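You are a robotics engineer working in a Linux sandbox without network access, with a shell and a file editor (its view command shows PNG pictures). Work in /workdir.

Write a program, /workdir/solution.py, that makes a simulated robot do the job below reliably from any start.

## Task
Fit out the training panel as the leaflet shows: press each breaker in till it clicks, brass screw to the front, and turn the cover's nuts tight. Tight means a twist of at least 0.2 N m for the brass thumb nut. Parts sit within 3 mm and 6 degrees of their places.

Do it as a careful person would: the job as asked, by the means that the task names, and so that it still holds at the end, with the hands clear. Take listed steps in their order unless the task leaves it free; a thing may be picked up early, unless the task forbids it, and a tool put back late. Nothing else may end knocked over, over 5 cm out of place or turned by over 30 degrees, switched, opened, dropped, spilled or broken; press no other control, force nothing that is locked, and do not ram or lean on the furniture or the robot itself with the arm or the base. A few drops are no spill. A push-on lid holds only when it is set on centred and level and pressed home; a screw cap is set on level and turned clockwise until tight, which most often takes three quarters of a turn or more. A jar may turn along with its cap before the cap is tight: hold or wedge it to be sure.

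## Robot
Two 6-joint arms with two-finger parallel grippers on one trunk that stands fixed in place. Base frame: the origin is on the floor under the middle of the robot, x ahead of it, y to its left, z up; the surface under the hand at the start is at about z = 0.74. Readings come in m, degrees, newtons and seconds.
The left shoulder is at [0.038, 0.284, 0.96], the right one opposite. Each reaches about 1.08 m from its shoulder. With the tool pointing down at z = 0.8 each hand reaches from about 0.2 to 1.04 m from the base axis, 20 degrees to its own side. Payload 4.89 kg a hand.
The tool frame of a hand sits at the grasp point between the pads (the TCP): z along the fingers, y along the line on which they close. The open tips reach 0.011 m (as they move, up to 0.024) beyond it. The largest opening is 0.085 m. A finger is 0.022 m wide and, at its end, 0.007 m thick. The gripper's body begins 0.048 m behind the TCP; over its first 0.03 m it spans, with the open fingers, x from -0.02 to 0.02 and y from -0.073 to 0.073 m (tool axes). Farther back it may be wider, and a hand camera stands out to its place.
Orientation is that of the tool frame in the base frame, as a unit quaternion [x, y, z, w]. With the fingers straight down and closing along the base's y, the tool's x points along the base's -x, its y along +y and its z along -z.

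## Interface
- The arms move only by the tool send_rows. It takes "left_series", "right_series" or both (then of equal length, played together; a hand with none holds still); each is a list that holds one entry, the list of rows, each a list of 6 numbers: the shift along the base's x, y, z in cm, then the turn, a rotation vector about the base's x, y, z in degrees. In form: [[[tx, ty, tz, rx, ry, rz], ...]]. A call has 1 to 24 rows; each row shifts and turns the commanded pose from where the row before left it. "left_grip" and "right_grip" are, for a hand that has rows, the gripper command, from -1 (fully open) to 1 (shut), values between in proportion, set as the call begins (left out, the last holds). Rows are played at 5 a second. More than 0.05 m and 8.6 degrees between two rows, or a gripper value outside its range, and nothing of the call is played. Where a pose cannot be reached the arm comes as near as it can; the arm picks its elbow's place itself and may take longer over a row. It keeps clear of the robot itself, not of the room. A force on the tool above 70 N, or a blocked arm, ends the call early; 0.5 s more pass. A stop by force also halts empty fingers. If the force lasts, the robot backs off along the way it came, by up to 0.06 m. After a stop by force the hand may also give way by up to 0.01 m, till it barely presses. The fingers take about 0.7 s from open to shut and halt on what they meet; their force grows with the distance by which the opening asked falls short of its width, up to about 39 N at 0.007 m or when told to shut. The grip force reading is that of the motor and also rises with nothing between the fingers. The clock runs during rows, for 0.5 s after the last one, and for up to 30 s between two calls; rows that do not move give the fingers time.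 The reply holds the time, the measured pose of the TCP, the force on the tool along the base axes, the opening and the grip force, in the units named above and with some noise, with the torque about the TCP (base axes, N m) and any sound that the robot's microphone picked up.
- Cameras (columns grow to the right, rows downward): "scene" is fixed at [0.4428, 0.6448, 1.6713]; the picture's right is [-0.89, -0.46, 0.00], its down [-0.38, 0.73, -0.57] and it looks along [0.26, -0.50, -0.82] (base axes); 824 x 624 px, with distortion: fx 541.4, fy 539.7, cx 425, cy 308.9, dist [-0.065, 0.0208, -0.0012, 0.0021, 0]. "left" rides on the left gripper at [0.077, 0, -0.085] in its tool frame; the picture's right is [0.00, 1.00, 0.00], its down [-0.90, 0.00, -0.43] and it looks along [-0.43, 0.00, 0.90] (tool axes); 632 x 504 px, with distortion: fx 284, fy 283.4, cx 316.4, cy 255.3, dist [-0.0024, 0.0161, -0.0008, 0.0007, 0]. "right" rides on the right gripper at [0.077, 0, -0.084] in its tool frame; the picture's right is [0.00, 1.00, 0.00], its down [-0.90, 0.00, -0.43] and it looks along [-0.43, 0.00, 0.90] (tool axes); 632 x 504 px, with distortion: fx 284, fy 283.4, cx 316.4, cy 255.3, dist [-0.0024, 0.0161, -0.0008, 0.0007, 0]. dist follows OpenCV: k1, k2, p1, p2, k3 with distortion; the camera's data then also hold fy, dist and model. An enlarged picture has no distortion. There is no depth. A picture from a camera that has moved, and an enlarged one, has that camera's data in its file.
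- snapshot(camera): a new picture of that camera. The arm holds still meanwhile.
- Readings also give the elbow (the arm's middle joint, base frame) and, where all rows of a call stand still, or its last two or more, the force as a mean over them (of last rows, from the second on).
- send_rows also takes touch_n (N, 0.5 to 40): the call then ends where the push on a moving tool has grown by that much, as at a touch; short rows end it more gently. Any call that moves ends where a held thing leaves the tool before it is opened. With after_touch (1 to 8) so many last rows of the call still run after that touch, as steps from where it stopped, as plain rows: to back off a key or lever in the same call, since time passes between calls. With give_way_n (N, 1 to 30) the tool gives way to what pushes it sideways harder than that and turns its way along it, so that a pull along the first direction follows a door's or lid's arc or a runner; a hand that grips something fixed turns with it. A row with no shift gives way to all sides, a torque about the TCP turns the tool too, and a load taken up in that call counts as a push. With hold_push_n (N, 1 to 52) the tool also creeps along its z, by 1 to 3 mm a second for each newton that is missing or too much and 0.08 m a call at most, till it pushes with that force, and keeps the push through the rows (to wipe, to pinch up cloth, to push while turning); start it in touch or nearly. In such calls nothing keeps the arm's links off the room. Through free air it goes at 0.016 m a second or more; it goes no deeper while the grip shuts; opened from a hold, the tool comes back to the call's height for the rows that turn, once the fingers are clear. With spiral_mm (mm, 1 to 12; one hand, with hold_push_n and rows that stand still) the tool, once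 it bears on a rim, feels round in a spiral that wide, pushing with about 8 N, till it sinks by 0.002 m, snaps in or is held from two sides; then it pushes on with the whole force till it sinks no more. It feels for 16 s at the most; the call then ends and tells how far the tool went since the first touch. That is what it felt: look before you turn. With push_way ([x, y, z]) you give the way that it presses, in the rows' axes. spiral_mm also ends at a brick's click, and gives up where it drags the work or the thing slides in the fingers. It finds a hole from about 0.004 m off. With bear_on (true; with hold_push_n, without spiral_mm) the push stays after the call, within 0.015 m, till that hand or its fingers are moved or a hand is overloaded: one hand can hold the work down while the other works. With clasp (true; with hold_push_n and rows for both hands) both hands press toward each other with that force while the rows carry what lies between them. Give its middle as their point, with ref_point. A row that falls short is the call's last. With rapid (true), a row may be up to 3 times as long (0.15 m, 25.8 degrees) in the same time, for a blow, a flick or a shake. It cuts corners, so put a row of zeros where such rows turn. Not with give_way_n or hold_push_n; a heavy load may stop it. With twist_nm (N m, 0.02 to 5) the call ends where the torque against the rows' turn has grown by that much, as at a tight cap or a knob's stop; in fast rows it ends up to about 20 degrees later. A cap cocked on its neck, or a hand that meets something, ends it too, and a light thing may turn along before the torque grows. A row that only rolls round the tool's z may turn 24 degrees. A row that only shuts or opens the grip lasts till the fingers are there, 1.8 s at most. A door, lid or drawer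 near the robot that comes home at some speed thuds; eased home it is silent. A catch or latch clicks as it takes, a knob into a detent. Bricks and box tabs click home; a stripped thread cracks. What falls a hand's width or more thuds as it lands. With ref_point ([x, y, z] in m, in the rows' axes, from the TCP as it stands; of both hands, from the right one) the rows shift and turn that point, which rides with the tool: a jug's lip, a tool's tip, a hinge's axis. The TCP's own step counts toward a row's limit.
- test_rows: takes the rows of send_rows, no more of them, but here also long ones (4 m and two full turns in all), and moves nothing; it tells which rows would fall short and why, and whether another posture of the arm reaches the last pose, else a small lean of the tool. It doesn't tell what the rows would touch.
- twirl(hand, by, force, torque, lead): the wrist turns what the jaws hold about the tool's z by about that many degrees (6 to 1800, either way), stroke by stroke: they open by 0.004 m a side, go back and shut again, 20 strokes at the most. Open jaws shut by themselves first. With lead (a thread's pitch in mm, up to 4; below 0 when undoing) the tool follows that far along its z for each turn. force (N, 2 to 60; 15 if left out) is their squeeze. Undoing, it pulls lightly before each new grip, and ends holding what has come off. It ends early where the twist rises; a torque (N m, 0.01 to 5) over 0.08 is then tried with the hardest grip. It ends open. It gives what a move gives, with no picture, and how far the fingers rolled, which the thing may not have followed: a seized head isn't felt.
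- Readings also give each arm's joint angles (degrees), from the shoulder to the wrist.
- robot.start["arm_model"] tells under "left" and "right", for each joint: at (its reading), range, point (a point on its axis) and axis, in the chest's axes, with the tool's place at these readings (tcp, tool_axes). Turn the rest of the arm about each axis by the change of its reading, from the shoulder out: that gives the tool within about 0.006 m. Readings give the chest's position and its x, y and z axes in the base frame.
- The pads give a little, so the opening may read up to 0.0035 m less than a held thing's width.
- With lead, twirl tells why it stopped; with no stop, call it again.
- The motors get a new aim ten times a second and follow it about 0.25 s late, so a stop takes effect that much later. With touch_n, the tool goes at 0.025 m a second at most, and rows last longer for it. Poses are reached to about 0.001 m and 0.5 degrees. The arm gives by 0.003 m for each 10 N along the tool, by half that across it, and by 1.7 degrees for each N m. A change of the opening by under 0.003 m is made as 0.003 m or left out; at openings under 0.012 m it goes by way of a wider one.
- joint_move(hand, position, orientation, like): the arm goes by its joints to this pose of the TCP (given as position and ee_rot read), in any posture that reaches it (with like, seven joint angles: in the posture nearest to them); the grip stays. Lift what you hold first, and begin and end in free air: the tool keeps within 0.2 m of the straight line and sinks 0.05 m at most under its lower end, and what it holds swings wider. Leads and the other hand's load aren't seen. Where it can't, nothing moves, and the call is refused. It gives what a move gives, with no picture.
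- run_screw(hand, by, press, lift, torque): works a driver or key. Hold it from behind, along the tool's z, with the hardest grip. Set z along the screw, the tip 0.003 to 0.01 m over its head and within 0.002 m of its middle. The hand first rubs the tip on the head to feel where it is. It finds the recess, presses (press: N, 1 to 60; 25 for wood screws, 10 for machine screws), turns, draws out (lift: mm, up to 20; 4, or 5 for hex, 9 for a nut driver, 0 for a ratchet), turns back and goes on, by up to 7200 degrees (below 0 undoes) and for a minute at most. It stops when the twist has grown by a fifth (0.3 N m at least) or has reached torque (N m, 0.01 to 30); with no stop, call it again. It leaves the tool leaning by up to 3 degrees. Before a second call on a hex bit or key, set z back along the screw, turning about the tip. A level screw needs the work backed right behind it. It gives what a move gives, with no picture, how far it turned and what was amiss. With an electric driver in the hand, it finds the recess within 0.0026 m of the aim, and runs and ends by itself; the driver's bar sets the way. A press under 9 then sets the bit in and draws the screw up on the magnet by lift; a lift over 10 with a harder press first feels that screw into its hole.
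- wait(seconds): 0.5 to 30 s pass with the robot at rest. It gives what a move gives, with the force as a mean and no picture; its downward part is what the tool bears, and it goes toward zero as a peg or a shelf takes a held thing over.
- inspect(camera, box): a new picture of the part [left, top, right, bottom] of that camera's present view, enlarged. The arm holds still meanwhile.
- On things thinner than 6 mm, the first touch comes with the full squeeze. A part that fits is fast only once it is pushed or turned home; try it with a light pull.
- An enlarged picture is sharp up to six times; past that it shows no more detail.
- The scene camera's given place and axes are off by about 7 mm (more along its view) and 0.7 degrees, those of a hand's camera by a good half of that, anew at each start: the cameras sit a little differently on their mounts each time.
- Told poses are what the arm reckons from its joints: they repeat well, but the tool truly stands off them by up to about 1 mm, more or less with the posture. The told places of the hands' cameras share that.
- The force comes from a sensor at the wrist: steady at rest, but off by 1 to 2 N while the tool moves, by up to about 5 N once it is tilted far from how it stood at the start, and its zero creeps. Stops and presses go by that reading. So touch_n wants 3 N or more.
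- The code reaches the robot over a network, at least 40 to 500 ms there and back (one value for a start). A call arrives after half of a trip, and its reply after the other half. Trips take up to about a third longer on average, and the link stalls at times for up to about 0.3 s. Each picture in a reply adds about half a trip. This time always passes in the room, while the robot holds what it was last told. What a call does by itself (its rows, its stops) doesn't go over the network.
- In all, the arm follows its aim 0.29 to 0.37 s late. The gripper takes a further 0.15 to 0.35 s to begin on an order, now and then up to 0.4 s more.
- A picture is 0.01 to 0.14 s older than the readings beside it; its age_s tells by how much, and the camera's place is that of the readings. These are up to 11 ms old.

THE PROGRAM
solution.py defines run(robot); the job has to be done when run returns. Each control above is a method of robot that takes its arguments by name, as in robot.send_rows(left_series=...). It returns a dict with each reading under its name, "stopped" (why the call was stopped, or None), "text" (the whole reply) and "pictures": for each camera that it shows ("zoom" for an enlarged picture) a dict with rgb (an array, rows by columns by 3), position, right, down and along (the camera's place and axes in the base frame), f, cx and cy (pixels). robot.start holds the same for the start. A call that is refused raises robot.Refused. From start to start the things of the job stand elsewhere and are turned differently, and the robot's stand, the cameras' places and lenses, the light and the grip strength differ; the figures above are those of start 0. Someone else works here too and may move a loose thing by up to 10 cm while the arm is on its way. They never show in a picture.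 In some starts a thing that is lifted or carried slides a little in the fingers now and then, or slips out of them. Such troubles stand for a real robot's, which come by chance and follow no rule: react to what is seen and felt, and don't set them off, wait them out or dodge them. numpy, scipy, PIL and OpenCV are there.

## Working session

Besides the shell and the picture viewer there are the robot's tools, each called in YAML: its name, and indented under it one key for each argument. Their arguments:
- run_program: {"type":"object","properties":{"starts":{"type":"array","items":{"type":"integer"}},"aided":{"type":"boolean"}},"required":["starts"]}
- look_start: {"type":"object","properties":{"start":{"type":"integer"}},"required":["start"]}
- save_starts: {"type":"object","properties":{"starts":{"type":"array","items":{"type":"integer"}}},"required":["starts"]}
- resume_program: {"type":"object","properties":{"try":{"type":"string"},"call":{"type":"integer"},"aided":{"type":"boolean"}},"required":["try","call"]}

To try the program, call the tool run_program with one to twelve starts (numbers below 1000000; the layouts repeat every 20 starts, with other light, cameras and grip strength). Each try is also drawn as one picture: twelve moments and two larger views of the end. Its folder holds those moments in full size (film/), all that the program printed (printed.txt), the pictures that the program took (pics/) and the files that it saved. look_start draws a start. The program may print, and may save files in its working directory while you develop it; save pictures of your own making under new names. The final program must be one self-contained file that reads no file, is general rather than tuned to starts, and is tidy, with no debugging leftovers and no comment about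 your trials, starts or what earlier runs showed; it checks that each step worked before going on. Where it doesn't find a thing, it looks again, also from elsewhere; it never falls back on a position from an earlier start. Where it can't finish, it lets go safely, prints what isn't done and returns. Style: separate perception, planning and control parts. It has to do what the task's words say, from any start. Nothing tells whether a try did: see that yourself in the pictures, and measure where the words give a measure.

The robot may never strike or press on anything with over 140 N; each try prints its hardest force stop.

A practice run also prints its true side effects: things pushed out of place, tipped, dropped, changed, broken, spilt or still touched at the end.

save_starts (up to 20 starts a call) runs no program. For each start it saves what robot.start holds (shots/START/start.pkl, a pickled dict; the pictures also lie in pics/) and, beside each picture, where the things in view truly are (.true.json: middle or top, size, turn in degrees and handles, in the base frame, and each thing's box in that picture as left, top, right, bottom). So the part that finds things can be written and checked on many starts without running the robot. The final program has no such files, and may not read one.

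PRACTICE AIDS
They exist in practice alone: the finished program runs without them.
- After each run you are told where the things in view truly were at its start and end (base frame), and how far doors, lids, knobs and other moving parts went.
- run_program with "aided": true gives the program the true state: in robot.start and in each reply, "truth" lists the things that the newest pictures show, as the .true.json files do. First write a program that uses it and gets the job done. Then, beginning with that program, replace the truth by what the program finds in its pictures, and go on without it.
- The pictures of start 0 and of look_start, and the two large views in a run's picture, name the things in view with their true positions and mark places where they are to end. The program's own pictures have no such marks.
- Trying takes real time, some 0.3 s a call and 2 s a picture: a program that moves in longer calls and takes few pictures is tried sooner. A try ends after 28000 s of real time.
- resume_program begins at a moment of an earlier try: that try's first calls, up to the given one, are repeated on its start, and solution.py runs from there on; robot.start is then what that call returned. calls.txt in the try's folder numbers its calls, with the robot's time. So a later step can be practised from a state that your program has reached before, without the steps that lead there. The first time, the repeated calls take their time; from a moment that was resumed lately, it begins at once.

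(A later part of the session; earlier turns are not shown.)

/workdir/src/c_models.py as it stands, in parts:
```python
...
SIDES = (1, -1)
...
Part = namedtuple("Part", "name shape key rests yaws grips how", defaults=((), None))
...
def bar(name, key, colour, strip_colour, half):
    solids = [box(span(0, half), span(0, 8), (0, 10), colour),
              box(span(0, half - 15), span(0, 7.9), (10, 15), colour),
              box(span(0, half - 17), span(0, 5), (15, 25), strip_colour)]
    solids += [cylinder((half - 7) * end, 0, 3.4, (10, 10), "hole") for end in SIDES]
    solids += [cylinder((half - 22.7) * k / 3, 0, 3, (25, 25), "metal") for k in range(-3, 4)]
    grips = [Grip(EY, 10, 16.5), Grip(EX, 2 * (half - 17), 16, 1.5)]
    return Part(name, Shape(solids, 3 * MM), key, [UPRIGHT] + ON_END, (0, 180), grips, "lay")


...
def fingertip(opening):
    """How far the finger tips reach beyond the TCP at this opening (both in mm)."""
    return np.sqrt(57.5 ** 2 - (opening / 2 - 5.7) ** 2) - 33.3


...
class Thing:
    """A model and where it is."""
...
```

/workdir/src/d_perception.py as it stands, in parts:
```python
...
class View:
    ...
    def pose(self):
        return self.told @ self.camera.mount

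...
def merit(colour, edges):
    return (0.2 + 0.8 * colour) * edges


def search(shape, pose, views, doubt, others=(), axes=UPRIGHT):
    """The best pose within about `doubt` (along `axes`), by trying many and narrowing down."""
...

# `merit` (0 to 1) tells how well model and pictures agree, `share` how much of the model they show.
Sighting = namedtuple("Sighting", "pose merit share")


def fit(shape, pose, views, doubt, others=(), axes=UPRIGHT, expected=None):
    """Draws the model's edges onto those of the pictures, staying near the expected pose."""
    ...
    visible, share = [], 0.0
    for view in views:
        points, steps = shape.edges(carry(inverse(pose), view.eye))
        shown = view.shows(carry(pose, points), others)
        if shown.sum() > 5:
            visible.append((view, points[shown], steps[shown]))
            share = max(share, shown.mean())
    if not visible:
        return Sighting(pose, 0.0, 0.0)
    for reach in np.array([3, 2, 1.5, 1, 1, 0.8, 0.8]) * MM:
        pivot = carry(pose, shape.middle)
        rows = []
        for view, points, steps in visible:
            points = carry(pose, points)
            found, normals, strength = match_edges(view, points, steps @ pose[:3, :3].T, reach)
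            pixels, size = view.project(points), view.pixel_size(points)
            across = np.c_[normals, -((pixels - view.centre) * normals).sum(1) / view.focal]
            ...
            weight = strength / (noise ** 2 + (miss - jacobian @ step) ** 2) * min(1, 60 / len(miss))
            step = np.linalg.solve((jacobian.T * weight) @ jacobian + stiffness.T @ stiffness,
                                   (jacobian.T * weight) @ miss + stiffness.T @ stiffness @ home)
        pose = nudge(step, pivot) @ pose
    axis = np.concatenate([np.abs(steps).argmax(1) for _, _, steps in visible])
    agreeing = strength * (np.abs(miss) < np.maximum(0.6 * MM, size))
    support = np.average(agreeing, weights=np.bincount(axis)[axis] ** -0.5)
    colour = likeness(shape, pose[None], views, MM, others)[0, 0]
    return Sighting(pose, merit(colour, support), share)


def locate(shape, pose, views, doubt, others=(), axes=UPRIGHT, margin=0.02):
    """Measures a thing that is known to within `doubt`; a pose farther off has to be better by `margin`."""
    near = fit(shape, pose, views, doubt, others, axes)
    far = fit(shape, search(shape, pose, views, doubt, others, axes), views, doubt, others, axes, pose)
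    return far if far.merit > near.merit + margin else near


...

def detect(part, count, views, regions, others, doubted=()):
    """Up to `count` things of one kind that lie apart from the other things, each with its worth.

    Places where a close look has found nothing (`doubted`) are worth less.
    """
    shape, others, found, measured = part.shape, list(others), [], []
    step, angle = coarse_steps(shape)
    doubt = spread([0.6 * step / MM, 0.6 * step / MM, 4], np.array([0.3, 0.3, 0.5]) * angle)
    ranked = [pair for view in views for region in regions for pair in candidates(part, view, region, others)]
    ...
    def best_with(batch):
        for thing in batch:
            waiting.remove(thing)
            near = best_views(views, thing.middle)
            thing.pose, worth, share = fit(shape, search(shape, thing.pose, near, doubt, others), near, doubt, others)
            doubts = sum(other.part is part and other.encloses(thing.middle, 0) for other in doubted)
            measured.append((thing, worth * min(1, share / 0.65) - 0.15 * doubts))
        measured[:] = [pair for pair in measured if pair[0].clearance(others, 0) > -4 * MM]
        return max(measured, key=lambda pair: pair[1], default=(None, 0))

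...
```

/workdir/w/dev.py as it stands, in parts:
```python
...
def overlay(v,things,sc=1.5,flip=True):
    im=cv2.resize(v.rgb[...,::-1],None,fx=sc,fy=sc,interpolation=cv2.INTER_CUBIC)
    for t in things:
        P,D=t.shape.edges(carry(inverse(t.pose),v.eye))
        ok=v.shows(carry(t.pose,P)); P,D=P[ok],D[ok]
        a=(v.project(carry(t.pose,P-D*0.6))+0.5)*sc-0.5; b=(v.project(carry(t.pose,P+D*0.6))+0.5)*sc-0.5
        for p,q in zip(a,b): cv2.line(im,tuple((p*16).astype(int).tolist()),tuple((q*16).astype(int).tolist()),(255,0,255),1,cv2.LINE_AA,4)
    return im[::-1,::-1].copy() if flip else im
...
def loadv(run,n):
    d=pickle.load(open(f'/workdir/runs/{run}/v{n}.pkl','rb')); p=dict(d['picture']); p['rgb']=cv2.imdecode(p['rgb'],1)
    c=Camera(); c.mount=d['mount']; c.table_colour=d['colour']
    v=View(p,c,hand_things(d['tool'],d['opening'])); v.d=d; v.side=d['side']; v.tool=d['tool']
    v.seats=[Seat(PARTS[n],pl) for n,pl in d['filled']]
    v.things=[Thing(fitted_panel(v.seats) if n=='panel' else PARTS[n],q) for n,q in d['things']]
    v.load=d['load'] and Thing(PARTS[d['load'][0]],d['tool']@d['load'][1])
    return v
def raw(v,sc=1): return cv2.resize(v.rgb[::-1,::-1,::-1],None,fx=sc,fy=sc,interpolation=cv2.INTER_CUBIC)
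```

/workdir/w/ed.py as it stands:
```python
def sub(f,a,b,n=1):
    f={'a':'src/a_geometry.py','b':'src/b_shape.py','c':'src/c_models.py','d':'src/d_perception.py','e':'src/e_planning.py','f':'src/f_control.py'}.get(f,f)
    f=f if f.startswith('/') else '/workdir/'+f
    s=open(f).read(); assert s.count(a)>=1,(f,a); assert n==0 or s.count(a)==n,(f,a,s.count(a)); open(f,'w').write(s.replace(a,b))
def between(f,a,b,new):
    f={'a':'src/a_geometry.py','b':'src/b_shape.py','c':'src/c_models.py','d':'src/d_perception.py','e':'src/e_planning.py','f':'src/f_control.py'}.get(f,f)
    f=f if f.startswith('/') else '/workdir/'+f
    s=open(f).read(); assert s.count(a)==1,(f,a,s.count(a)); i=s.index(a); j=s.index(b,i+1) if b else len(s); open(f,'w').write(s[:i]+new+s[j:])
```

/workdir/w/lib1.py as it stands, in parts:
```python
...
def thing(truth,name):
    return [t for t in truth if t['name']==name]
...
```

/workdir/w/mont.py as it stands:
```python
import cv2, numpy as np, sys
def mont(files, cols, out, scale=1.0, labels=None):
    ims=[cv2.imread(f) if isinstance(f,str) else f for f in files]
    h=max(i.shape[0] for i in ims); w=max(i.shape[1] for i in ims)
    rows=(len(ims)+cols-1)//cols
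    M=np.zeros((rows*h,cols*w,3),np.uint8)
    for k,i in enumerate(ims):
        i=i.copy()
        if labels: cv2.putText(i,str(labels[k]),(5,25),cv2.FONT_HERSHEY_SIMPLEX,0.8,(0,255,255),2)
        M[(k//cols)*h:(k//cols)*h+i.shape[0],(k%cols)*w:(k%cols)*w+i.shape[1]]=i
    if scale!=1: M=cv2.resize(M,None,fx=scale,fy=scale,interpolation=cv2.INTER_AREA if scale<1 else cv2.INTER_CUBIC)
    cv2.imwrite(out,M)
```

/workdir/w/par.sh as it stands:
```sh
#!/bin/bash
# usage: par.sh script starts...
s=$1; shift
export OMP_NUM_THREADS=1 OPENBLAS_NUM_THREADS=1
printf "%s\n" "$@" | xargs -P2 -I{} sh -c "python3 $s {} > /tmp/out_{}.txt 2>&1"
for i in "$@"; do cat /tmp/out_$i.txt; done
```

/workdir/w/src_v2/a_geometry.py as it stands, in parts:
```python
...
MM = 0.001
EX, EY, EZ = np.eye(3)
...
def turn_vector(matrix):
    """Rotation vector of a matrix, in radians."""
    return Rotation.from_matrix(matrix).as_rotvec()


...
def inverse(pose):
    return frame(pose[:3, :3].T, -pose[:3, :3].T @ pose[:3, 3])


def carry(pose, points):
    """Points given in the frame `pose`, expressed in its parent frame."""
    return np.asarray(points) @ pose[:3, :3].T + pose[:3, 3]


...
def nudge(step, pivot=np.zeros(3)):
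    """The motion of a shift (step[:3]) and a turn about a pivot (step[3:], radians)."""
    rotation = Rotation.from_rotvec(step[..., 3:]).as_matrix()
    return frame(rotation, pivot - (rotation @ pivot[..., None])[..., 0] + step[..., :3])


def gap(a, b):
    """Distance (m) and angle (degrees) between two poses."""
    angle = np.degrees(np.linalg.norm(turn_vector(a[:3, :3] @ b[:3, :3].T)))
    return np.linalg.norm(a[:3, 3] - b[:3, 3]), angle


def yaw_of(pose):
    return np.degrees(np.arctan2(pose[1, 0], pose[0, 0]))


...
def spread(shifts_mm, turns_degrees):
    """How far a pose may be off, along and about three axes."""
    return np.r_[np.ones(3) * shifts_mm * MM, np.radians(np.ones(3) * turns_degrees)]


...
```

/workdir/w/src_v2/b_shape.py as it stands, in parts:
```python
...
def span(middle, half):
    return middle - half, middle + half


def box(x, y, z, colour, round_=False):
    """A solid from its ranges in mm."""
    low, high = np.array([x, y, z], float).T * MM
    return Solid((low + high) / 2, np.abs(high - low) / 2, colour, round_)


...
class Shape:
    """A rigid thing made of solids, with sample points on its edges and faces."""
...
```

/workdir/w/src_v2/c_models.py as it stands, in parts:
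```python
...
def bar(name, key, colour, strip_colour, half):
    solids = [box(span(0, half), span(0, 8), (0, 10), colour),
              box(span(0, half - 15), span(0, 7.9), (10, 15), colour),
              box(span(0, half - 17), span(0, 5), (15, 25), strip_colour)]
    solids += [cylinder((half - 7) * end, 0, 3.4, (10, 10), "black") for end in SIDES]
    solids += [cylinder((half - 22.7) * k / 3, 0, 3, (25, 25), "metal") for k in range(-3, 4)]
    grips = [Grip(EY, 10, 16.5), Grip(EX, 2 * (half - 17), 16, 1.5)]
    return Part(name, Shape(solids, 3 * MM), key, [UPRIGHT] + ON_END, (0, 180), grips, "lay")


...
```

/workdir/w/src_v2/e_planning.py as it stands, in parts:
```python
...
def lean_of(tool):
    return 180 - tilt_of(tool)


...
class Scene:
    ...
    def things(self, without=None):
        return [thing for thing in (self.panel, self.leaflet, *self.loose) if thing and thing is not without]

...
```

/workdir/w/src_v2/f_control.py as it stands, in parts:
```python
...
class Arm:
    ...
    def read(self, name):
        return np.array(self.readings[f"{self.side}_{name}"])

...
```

```bash
cd /workdir/w && python3 - <<'E'
from ed import *
sub('c','''3.4, (10, 10), "hole")''','''3.4, (10, 10), "black")''')
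sub('d','''# `merit` (0 to 1) tells how well model and pictures agree, `share` how much of the model they show.
Sighting = namedtuple("Sighting", "pose merit share")
''','''# From 0 to 1: how well model and pictures agree (`merit`), their edges alone (`support`), and how much shows (`share`).
Sighting = namedtuple("Sighting", "pose merit support share")
''')
sub('d','return Sighting(pose, 0.0, 0.0)','return Sighting(pose, 0.0, 0.0, 0.0)')
sub('d','return Sighting(pose, merit(colour, support), share)','return Sighting(pose, merit(colour, support), support, share)')
sub('d','''            thing.pose, worth, share = fit(shape, search(shape, thing.pose, near, doubt, others), near, doubt, others)
''','''            seen = fit(shape, search(shape, thing.pose, near, doubt, others), near, doubt, others)
            thing.pose = seen.pose
''')
sub('d','worth * min(1, share / 0.65)','seen.merit * min(1, seen.share / 0.65)')
sub('d','''def detect(part''','''def measure_held(thing, tool, view, others):
    """Measures a thing between the pads, where it may have slid or turned."""
    shape, axes, doubt = thing.shape, tool[:3, :3], spread([2.5, 0.7, 2.5], [0.7, 3, 0.7])

    def refined(pose):
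        return fit(shape, pose, [view], doubt, others, axes)

    expected = refined(thing.pose)
    if expected.support > 0.9:
        return expected
    starts = [nudge(np.r_[0, 0, 0, np.radians(angle) * axes[:, 1]], carry(tool, 0.012 * EZ)) @ thing.pose
              for angle in range(-21, 22, 7)]
    slid = [refined(search(shape, start, [view], doubt * (1.8, 1, 1.8, 1, 1, 1), others, axes)) for start in starts]
    slid = refined(max(slid, key=lambda sighting: sighting.support).pose)
    return slid if slid.support > expected.support + 0.06 else expected


def detect(part''')
E
cat > t12.py <<'E'
# collect in-hand views with a well-fitted pose -> inhand_RUN.pkl
from dev import *
import re
out=[]
for run in sys.argv[1:]:
    L=open(f'/workdir/runs/{run}/log.txt').read()
    for n in map(int,re.findall(r'view (\d+)',L)):
        v=loadv(run,n)
        if v.load:
            f=measure_held(v.load,v.tool,v,v.things); A=v.tool[:3,:3]; S=v.load.shape
            out.append((run,n,v.load.part.name,f.pose,f.support))
            d=A.T@(carry(f.pose,S.middle)-v.load.middle)*1000; a=np.degrees(A.T@turn_vector(f.pose[:3,:3]@v.load.pose[:3,:3].T))
            if np.abs(d).max()>2.2 or np.abs(a).max()>2.5: print(run,n,v.load.part.name,round(f.support,2),d.round(1),a.round(1))
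    print(run,*[f'{o[2][:3]}{o[4]*100:.0f}' for o in out if o[0]==run])
    pickle.dump([o for o in out if o[0]==run],open(f'/workdir/w/inhand_{run}.pkl','wb'))
E
cat > t15.py <<'E'
from dev import *
for run in sys.argv[1:]:
    rng=np.random.default_rng(1); res=[]; t0=time.time()
    for _,n,name,true,sup in pickle.load(open(f'inhand_{run}.pkl','rb')):
        v=loadv(run,n); A=v.tool[:3,:3]; S=v.load.shape
        for k in range(2):
            ang=rng.uniform(-20,20); sh=np.r_[rng.uniform(-6,6),rng.normal()*.4,rng.uniform(-6,2)]*MM
            prior=nudge(np.r_[A@sh,np.radians(ang)*A[:,1]],carry(v.tool,0.015*EZ))@true
            f=measure_held(Thing(v.load.part,prior),v.tool,v,v.things)
            e=np.linalg.norm(carry(f.pose,S.corners)-carry(true,S.corners),axis=1).max()*1000; res.append(e)
            if e>2: print(run,n,name,f'ang {ang:.0f}',(sh*1000).round(),f'err {e:.1f} rot {gap(f.pose,true)[1]:.1f} sup {f.support:.2f}/{sup:.2f}')
    print(run,len(res),np.percentile(res,[50,80,90]),f'{(time.time()-t0)/len(res):.1f}s')
E
./par.sh t12.py 011_start21 011_start26 011_start30 011_start35; ./par.sh t15.py 011_start21 011_start26 011_start30 011_start35
```

```text
011_start21 68 blue breaker 0.85 [ 2.8  0.4 -1.2] [ 0.1 -0.4  0.1]
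011_start21 74 blue breaker 0.88 [ 2.8  0.1 -1.1] [ 0.1 -0.4  0.3]
011_start21 neu86 neu87 gro89 gro94 mai86 mai87 red92 red92 blu90 blu87 yel91 yel90 red87 red92 red87 red87 yel87 yel86 blu85 blu90 blu88 blu88 blu87 blu84 cov83 cov85 thu97 thu96 thu98 thu97
011_start26 31 main breaker 0.85 [-2.4 -0.4 -0.7] [-0.6  0.1 -0.1]
011_start26 39 blue breaker 0.89 [-2.2  0.1 -0.6] [-0.3 -0.2 -0.2]
011_start26 47 blue breaker 0.85 [-2.4 -0.  -0.6] [-0.3 -0.4  0.3]
011_start26 67 blue breaker 0.85 [-0.5  0.2 -0.9] [-0.1 -2.6  0.5]
011_start26 neu85 neu84 gro94 gro94 mai85 mai84 red87 red91 blu89 blu90 yel88 yel89 blu85 blu87 red87 red89 red93 red87 red89 yel90 yel87 yel87 blu85 blu90 blu88 cov82 cov84 thu95 thu95 thu97 thu90
011_start30 28 ground bar 0.92 [ 2.5 -0.2 -2.2] [-0.2  0.2  0.1]
011_start30 39 blue breaker 0.94 [ 0.2  2.6 -0.2] [ 0.3 -0.5  0.2]
011_start30 43 yellow breaker 0.95 [ 0.6  2.4 -0.1] [ 0.2 -0.5  0.3]
011_start30 51 red breaker 0.94 [ 0.1  2.4 -0.8] [ 0.5 -0.4  0.2]
011_start30 neu87 neu87 gro96 gro92 mai85 mai86 red94 red92 blu94 blu93 yel95 yel91 blu90 blu92 red94 red92 yel91 yel92 red84 red90 red93 blu84 blu90 blu89 cov89 cov88 thu98 thu97 thu98 thu97
011_start35 65 red breaker 0.89 [ 2.4 -1.  -0.7] [ 0.  -2.9  0.1]
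011_start35 neu88 neu88 gro96 gro92 mai87 mai90 mai89 red89 red90 blu90 blu91 yel82 yel92 blu90 blu91 red87 red90 yel92 yel93 blu90 blu91 red89 red90 red92 cov87 cov91 thu94 thu93 thu98 thu95
011_start21 23 neutral bar ang -8 [-1. -0. -3.] err 8.9 rot 4.8 sup 0.72/0.86
011_start21 24 neutral bar ang -7 [ 3. -0. -2.] err 8.5 rot 4.2 sup 0.80/0.87
011_start21 68 blue breaker ang 1 [-4. -0. -3.] err 2.2 rot 1.0 sup 0.88/0.85
011_start21 74 blue breaker ang 10 [-2. -0. -3.] err 2.7 rot 1.7 sup 0.85/0.88
011_start21 60 [0.368 0.689 0.999] 0.4s
011_start26 62 [0.216 0.515 0.715] 0.4s
011_start30 60 [0.286 0.466 0.587] 0.4s
011_start35 24 neutral bar ang 2 [-6.  0. -2.] err 7.1 rot 3.0 sup 0.78/0.88
011_start35 60 [0.225 0.403 0.878] 0.4s
```

```bash
cd /workdir/w && python3 - <<'E'
from ed import *
sub('d','''    starts = [nudge(np.r_[0, 0, 0, np.radians(angle) * axes[:, 1]], carry(tool, 0.012 * EZ)) @ thing.pose
              for angle in range(-21, 22, 7)]
    slid = [refined(search(shape, start, [view], doubt * (1.8, 1, 1.8, 1, 1, 1), others, axes)) for start in starts]
''','''    starts = [nudge(np.r_[shift * MM * axes[:, 0], np.radians(angle) * axes[:, 1]], carry(tool, 0.012 * EZ))
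              @ thing.pose for shift, angle in itertools.product((-5, 0, 5), range(-21, 22, 7))]
    slid = [refined(search(shape, start, [view], doubt * (1, 1, 1.6, 1, 1, 1), others, axes)) for start in starts]
''')
sub('d','expected.support > 0.9:','expected.support > 0.88:')
E
cat > t16.py <<'E'
from dev import *
for run in sys.argv[1:]:
    o=[]
    for _,n,name,true,sup in pickle.load(open(f'inhand_{run}.pkl','rb')):
        v=loadv(run,n); p=inverse(v.tool)@true; m=carry(p,(0,0,v.load.part.grips[0].height*MM+0.005))*1000
        o.append(f'{v.side[0]}{name[0]}({m[0]:.1f},{m[1]:.1f})')
    print(run,*o)
E
./par.sh t16.py 011_start21 011_start26 011_start30 011_start35;./par.sh t15.py 011_start21 011_start26 011_start30 011_start35
```

```text
011_start21 ln(0.9,0.7) ln(1.2,0.8) lg(0.7,0.9) lg(0.1,0.7) lm(-1.0,0.5) lm(-0.7,0.4) lr(-0.7,0.5) lr(-0.6,0.4) rb(0.5,0.7) rb(0.4,0.6) ry(2.0,0.3) ry(1.9,0.6) lr(-0.2,0.7) lr(-0.2,0.8) rr(0.6,0.0) rr(0.2,0.7) ry(1.1,0.6) ry(1.2,1.1) rb(4.3,-0.1) rb(0.4,0.8) rb(0.2,0.5) rb(4.4,0.1) rb(-0.0,0.8) rb(-0.1,0.6) lc(0.4,0.5) lc(0.7,0.8) lt(-0.8,0.3) lt(-0.5,0.1) lt(0.6,0.2) lt(0.8,0.0)
011_start26 ln(0.1,-1.7) ln(-0.0,-1.4) lg(1.2,-0.9) lg(0.9,-0.9) rm(-2.3,-0.1) rm(-2.6,-0.3) rr(-1.7,0.1) rr(-2.2,-0.4) rb(-2.7,-0.3) rb(-2.9,-0.6) ry(-1.7,-0.2) ry(-2.0,0.0) rb(-2.7,0.0) rb(-2.6,-0.5) lr(0.2,-0.8) lr(0.3,-0.9) rr(-0.2,1.0) lr(1.6,-0.7) lr(1.6,-0.8) ry(-5.1,1.0) ly(1.3,-1.3) ly(0.9,-0.8) rb(1.6,0.8) lb(0.4,-1.5) lb(0.9,-1.3) lc(-0.7,-1.3) lc(-0.3,-1.9) lt(0.9,-1.6) lt(1.0,-1.8) lt(0.4,-1.4) lt(0.7,-1.8)
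011_start30 ln(-1.1,-1.7) ln(-1.1,-1.4) lg(-1.1,-0.8) lg(-1.7,-0.9) rm(0.8,1.9) rm(0.7,2.1) rr(1.4,1.8) rr(1.2,2.1) rb(0.3,1.7) rb(0.3,2.0) ry(0.6,1.6) ry(0.6,2.2) rb(0.7,1.6) rb(0.7,1.8) rr(-0.2,2.1) rr(0.2,1.9) ry(1.1,1.8) ry(1.1,1.7) rr(3.1,1.1) rr(0.9,1.7) rr(0.7,1.9) rb(2.2,1.6) rb(0.6,1.5) rb(0.9,1.7) lc(-0.2,-0.6) lc(0.0,-1.1) lt(-0.7,-1.0) lt(-0.5,-1.1) lt(0.3,-1.1) lt(0.7,-1.3)
011_start35 ln(0.8,1.2) ln(0.8,1.4) lg(1.1,1.2) lg(1.0,1.3) rm(-0.8,-0.9) rm(-0.7,-1.3) rm(-1.1,-1.2) lr(0.8,1.2) lr(0.8,1.6) rb(2.1,-0.2) rb(2.1,-0.2) ry(1.4,-0.3) ry(1.7,-0.6) rb(2.2,-0.5) rb(2.5,-0.4) rr(2.2,-0.1) rr(2.4,-0.4) ry(1.8,-0.2) ry(2.2,-0.0) rb(2.0,-0.3) rb(1.9,-0.2) rr(4.9,-1.0) rr(-0.1,-1.7) rr(-0.5,-1.6) lc(0.2,1.2) lc(0.7,1.3) lt(1.3,1.1) lt(0.9,1.2) lt(-0.2,1.6) lt(-0.3,1.4)
011_start21 68 blue breaker ang 0 [ 3. -0.  0.] err 2.5 rot 1.2 sup 0.85/0.85
011_start21 76 blue breaker ang -12 [ 5.  0. -4.] err 43.1 rot 36.1 sup 0.87/0.87
011_start21 60 [0.267 0.666 0.81 ] 1.0s
011_start26 62 [0.252 0.54  0.769] 1.0s
011_start30 60 [0.297 0.475 0.578] 1.0s
011_start35 60 [0.224 0.416 0.587] 1.0s
```

```bash
cd /workdir/w && cat > t13.py <<'E'
from dev import *
run='011_start21'; rng=np.random.default_rng(1)
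for _,n,name,true,sup in pickle.load(open(f'inhand_{run}.pkl','rb')):
    for k in range(2):
        ang=rng.uniform(-20,20); sh=np.r_[rng.uniform(-6,6),rng.normal()*.4,rng.uniform(-6,2)]*MM
        if n==76 and ang<-11 and ang>-13:
            v=loadv(run,n); A=v.tool[:3,:3]; S=v.load.shape
            prior=nudge(np.r_[A@sh,np.radians(ang)*A[:,1]],carry(v.tool,0.015*EZ))@true
            f=measure_held(Thing(v.load.part,prior),v.tool,v,v.things); print(f[1:],measure_held(Thing(v.load.part,true),v.tool,v,v.things)[1:])
            a=overlay(v,[Thing(v.load.part,f.pose)],1.3)
b=loadv('011_start30',30); c=loadv('011_start26',22);d=loadv('011_start35',33)
cv2.imwrite('/tmp/m.png',np.vstack([np.hstack([a,overlay(b,b.blockers,1.3)]),np.hstack([raw(c,1.3),raw(d,1.3)])]))
E
python3 t13.py
```

```text
(np.float64(0.7949868025442312), np.float64(0.873420199159466), np.float64(0.5766871165644172)) (np.float64(0.8560196508939217), np.float64(0.8586528991861301), np.float64(0.8661417322834646))
```

View /tmp/m.png

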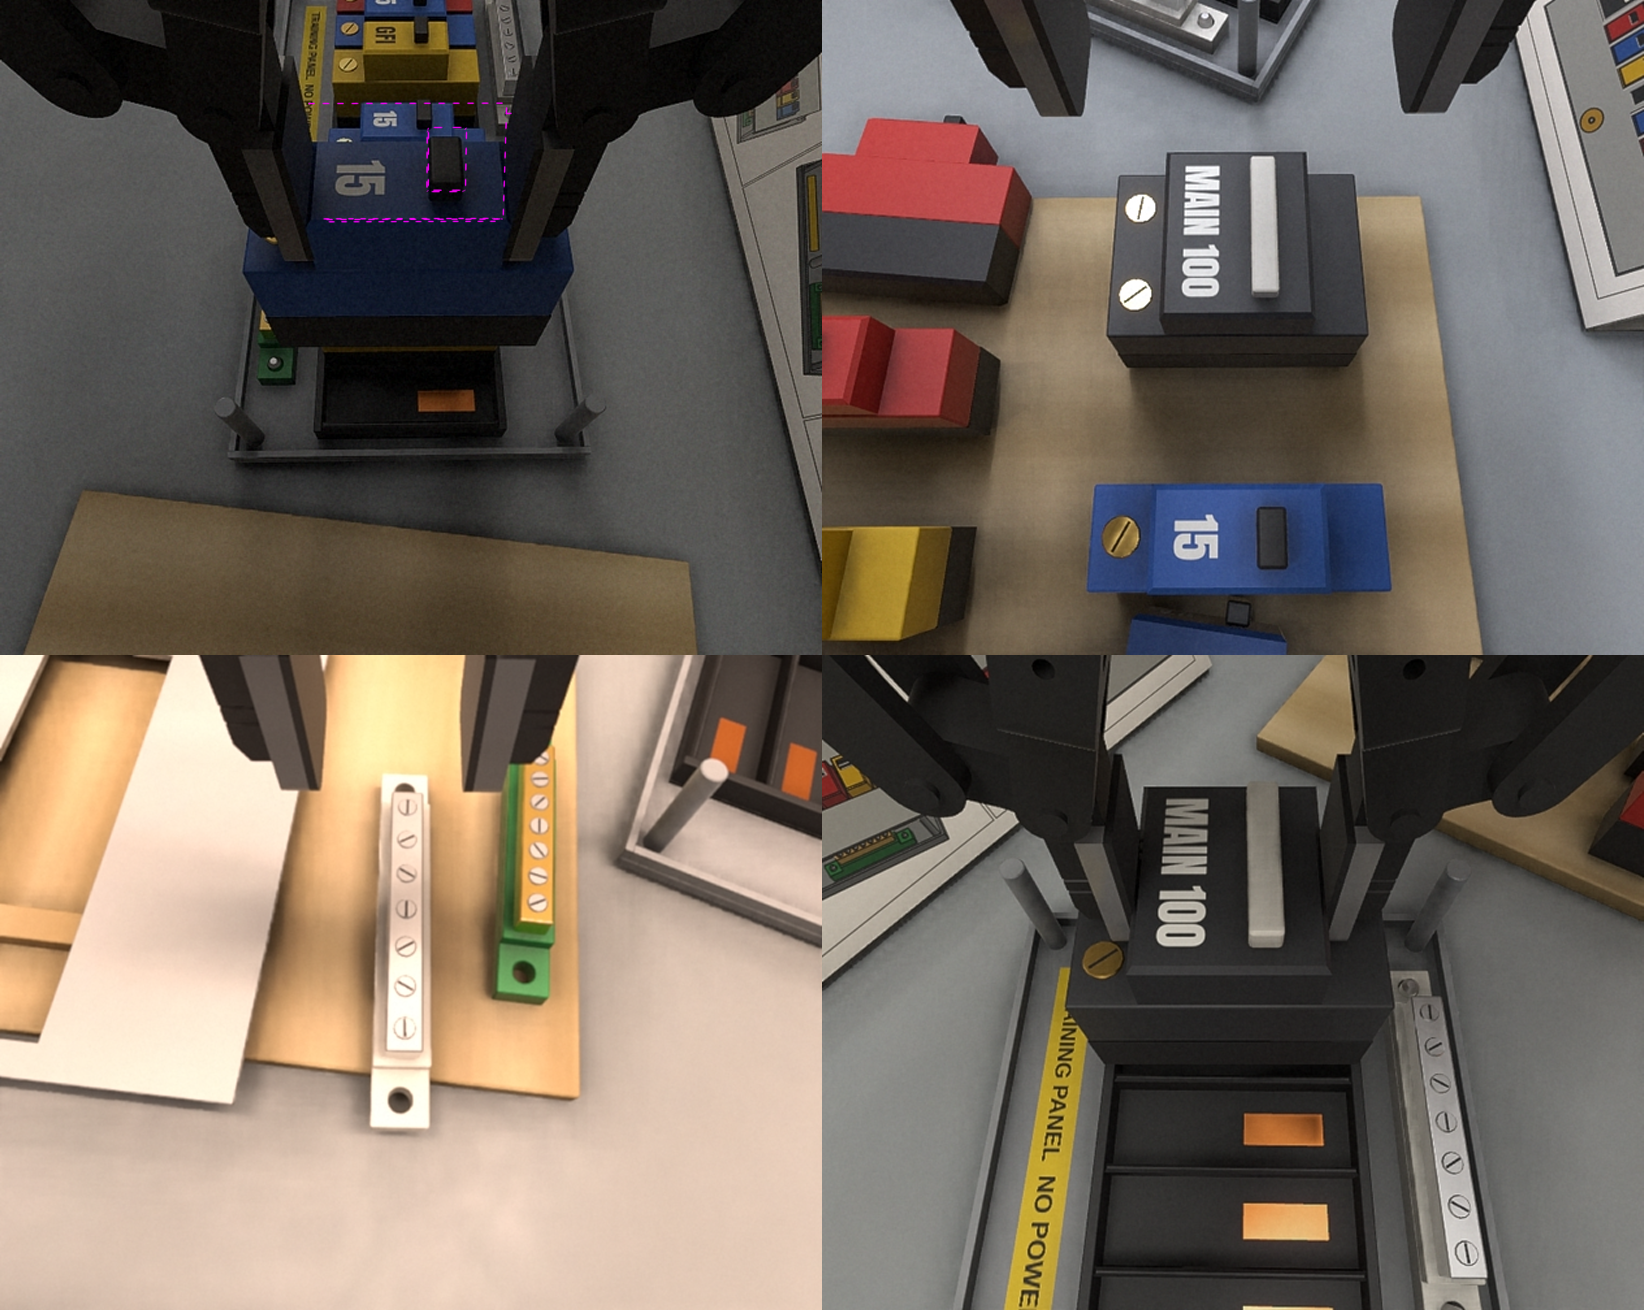

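```bash
cd /workdir/w && python3 - <<'E'
from ed import *
sub('d','''    slid = refined(max(slid, key=lambda sighting: sighting.support).pose)
    return slid if slid.support > expected.support + 0.06 else expected
''','''    slid = refined(max(slid, key=worth).pose)
    return slid if worth(slid) > worth(expected) + 0.05 else expected
''')
sub('d','''    expected = refined(thing.pose)
''','''    def worth(sighting):
        return sighting.support + 0.15 * sighting.share - 0.001 * gap(sighting.pose, thing.pose)[1]

    expected = refined(thing.pose)
''')
E
cat > t17.py <<'E'
from dev import *
import re
np.set_printoptions(precision=1)
def pads(w):
    tip=fingertip(w); return Shape([box(span(0,11),(s*w/2,s*(w/2+7)),(tip-37.5,tip),'black') for s in SIDES],2*MM)
for run in sys.argv[1:]:
    L=open(f'/workdir/runs/{run}/log.txt').read(); R={}
    for n in map(int,re.findall(r'view (\d+)',L)):
        v=loadv(run,n)
        if n>21 and v.focal>520 and not v.load:
            v.blockers=[]; w=v.d['opening']; S=pads(w); A=v.tool[:3,:3]
            f=locate(S,v.tool,[v],spread(2,.1),(),A)
            R.setdefault((v.side,round(w/10)),[]).append(np.r_[(inverse(v.tool)@f.pose)[:3,3]*1000,f.support*100,f.share*100])
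            if n in(30,22): cv2.imwrite(f'/tmp/p{run}_{n}.png',overlay(v,[Thing(Part('p',S,0,0,0),f.pose)],2)[:300])
    for k,x in sorted(R.items()): print(run,k,len(x),np.median(x,0),np.std(x,0))
E
./par.sh t17.py 011_start21 011_start26 011_start30 011_start35; python3 -c "
import cv2,glob,numpy as np
cv2.imwrite('/tmp/m.png',np.vstack([cv2.imread(f) for f in sorted(glob.glob('/tmp/p011*'))[:4]]))"
```

```text
011_start21 ('left', 2) 4 [-1.9  0.4 -1.3 96.7 46. ] [0.3 0.3 0.1 3.1 0.2]
011_start21 ('left', 3) 1 [-2.3  0.2 -0.9 98.  46.1] [0. 0. 0. 0. 0.]
011_start21 ('left', 4) 4 [-1.6  0.3 -1.3 98.  43.4] [0.4 0.4 0.5 0.3 1.1]
011_start21 ('left', 5) 4 [-1.4  0.5  0.2 72.3 40.2] [0.1 0.3 0.8 3.9 1.4]
011_start21 ('left', 6) 3 [-1.4  0.7  0.3 75.7 40.2] [0.3 0.2 0.1 1.1 1.2]
011_start21 ('right', 5) 6 [ 0.9  0.7  1.3 85.  40.2] [0.1 0.1 0.3 3.  0.4]
011_start21 ('right', 6) 8 [ 1.   0.7  0.7 79.4 37.7] [ 2.5  1.   1.8 12.4  4.9]
011_start26 ('left', 2) 2 [-0.9 -1.3 -1.2 92.8 56.3] [0.2 0.3 0.  0.  0.5]
011_start26 ('left', 3) 2 [-0.2 -1.6 -2.1 98.3 55.3] [0.1 0.2 0.  0.  0.5]
011_start26 ('left', 4) 4 [ 0.1 -1.7 -1.7 90.5 53.3] [0.2 0.1 0.6 6.9 2.2]
011_start26 ('left', 5) 5 [ 0.4 -1.1 -0.5 82.8 50.5] [0.3 0.3 0.4 3.6 0.8]
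011_start26 ('left', 6) 4 [ 0.4 -1.4 -0.7 74.5 50. ] [0.3 0.2 0.2 4.2 0. ]
011_start26 ('right', 4) 1 [-2.8  0.6 -1.4 97.5 52.5] [0. 0. 0. 0. 0.]
011_start26 ('right', 5) 5 [-2.4  0.1 -0.2 78.1 47.1] [0.2 0.2 0.4 4.3 2.9]
011_start26 ('right', 6) 7 [-1.3  1.7 -0.1 66.3 43.4] [0.4 0.7 0.3 7.3 2.8]
011_start30 ('left', 2) 3 [-2.9 -1.3 -0.7 95.7 55.5] [0.3 0.  0.5 1.4 0. ]
011_start30 ('left', 3) 1 [-2.4 -1.5 -1.2 98.1 54.9] [0. 0. 0. 0. 0.]
011_start30 ('left', 4) 4 [-2.1 -1.4 -1.3 98.  52.2] [0.1 0.2 0.4 1.8 2.7]
011_start30 ('left', 5) 1 [-2.1 -1.2 -1.  93.1 43.4] [0. 0. 0. 0. 0.]
011_start30 ('right', 5) 9 [-0.5  1.7 -1.  81.2 52. ] [0.5 0.3 1.  4.4 3. ]
011_start30 ('right', 6) 11 [-1.7  0.7 -0.9 79.9 52.5] [0.2 0.3 0.4 1.5 0.3]
011_start35 ('left', 2) 2 [-0.5  1.2 -0.7 89.9 45.5] [0.1 0.  0.2 3.1 0. ]
011_start35 ('left', 3) 2 [-0.9  1.1 -1.2 98.9 45.6] [0.1 0.1 0.7 0.2 0.5]
011_start35 ('left', 4) 4 [ 0.   1.2 -1.2 97.9 42.9] [0.5 0.4 0.3 0.8 1.2]
011_start35 ('left', 5) 2 [ 0.1  1.5 -0.1 93.2 38.9] [0.2 0.1 0.  4.6 1.5]
011_start35 ('left', 6) 1 [-0.1  0.8 -1.4 95.8 39.2] [0. 0. 0. 0. 0.]
011_start35 ('right', 5) 8 [ 0.8 -0.4  0.8 81.9 55.6] [0.6 0.7 0.1 5.4 0.7]
011_start35 ('right', 6) 10 [-0.6 -1.1  0.7 69.  56.3] [0.7 0.3 0.2 5.1 1.4]
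```

View /tmp/m.png

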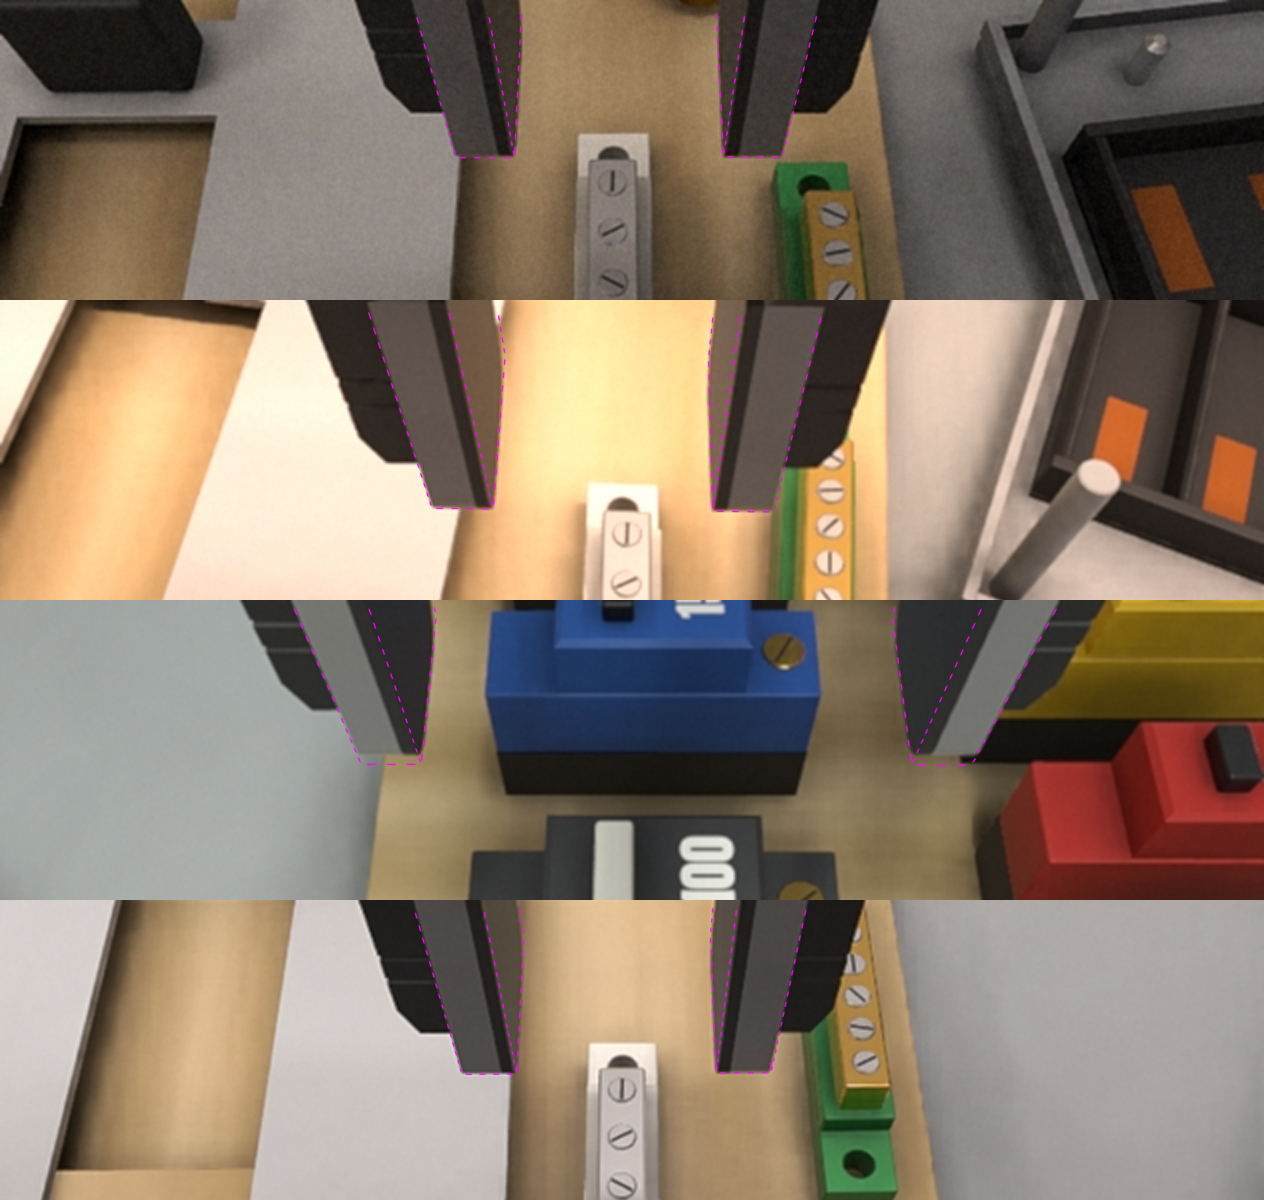

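```bash
cd /workdir && grep -h " calibrate" runs/01[01]_start*/log.txt | sed 's/array//g' | cut -c13-220; cd w; cat > t18.py <<'E'
from dev import *
import re,dev
np.set_printoptions(precision=2)
def pads(w):
    tip=fingertip(w); return Shape([box(span(0,11),(s*w/2,s*(w/2+7)),(tip-37.5,tip),'black') for s in SIDES],2*MM)
for run in sys.argv[1:]:
    V=[loadv(run,n) for n in range(9,21)]; last=loadv(run,22); P=last.things[0]
    cams={s:next(v.camera for v in V if v.side==s) for s in ('left','right')}
    for v in V: v.camera=cams[v.side]
    # per-view panel position with the calibrated mount
    allv=[loadv(run,n) for n in range(22,60)]
    for s in cams: cams[s].mount=next(v.camera.mount for v in allv if v.side==s)
    for v in V:
        f=locate(P.shape,P.pose,[v],spread(1.5,.4)); print(run,v.side[0],round(yaw_of(v.tool)),round(lean_of(v.tool)),(f.pose[:3,3]-P.pose[:3,3])*1000,np.degrees(turn_vector(f.pose[:3,:3]@P.pose[:3,:3].T)),round(f.merit,2))
E
python3 t18.py 011_start30
```

```text
calibrate [768.3  28.2 740.4] -88.16 (np.float64(0.29719754861134934), 12) [([ 0.1, -2.4, -1.6, -0.2, -0.2, -0.3]), ([ 0.3,  5.3, -9.8,  0.1, -0.1, -0. ])]
calibrate [618.   61.  739.8] -90.73 (np.float64(0.8775926114092093), 12) [([ 2.2, -0.8, -5.5,  0.1,  0.4,  0.2]), ([ 2.5,  0. ,  8.6,  0.5, -0.3, -0.2])]
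calibrate [641.1 -17.7 739.7] 3.78 (np.float64(0.9723144024350703), 12) [([-0.9, -2.1, -1.6, -0.7,  0.7, -0.1]), ([-0.9,  6.8,  5.9, -0. ,  0.1,  0. ])]
calibrate [699.3  63.1 740.1] -94.57 (np.float64(0.6335583317386875), 12) [([ 1.3,  0.9, -3.3,  0.8, -0.3,  0.3]), ([ 3.8,  4.3, -4. , -0.4,  0.3,  0.3])]
calibrate [684.6 115.7 740. ] -83.26 (np.float64(0.4207278527337188), 12) [([-0.5, -0.7, -0.1,  0.6, -0.1,  0.2]), ([ 0.6, -0.6,  1.9,  0.1, -0.3,  0.5])]
calibrate [735.6  71.8 739.9] 73.16 (np.float64(0.9358400872721921), 12) [([-5.1,  3.2,  3.2, -0.5,  0.3, -0.7]), ([ 4.6,  1.9, -1.1,  0.4,  0.1, -0.1])]
calibrate [601.7  65.6 740.5] 152.79 (np.float64(0.8424757998840419), 12) [([ -3.2,   1.1, -14.7,   0.6,   0.4,   0.2]), ([ 3.5,  3.3, -1.2, -0. , -0.2,  0.5])]
calibrate [749.   67.4 740.2] -88.6 (np.float64(0.8686829634552466), 12) [([ 3.2,  0.4,  7.1, -0.5, -0.4,  0.3]), ([ 2.1, -1.5,  0.7, -0.8, -0.1,  0.4])]
calibrate [606.3  18.9 740. ] 127.24 (np.float64(0.8425114101137537), 12) [([-2.1, -4.5, -7.3, -0.2, -0.5, -0.1]), ([-1.7,  4.5, -4.2, -0.4,  0.2,  0.2])]
011_start30 l 146 30 [-0.01 -0.17  0.73] [0.39 0.11 0.15] 0.8
011_start30 l -143 25 [-0.23 -1.03  0.91] [-0.18  0.32  0.11] 0.79
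011_start30 l -94 0 [ 0.21 -0.61  0.35] [-0.33  0.05  0.01] 0.86
011_start30 l 146 0 [-0.02 -0.09  0.24] [ 0.26  0.03 -0.02] 0.8
011_start30 l 26 0 [ 0.13 -0.7   0.64] [-0.09 -0.58 -0.03] 0.79
011_start30 l 77 25 [0.3  0.01 0.13] [ 0.47 -0.46  0.08] 0.82
011_start30 r -138 30 [-0.27 -0.06  0.21] [-0.34 -0.01 -0.16] 0.78
011_start30 r -68 25 [ 0.01  0.36 -0.19] [-0.21 -0.2  -0.13] 0.81
011_start30 r -18 0 [-0.61  0.6   0.13] [ 0.14 -0.12 -0.05] 0.84
011_start30 r -138 0 [ 0.02  0.6  -0.29] [-0.29 -0.2  -0.04] 0.85
011_start30 r 102 0 [-0.16  0.57 -0.19] [ 0.01  0.24 -0.01] 0.85
011_start30 r 152 25 [-0.48  0.77  0.13] [-0.14  0.12 -0.17] 0.84
```

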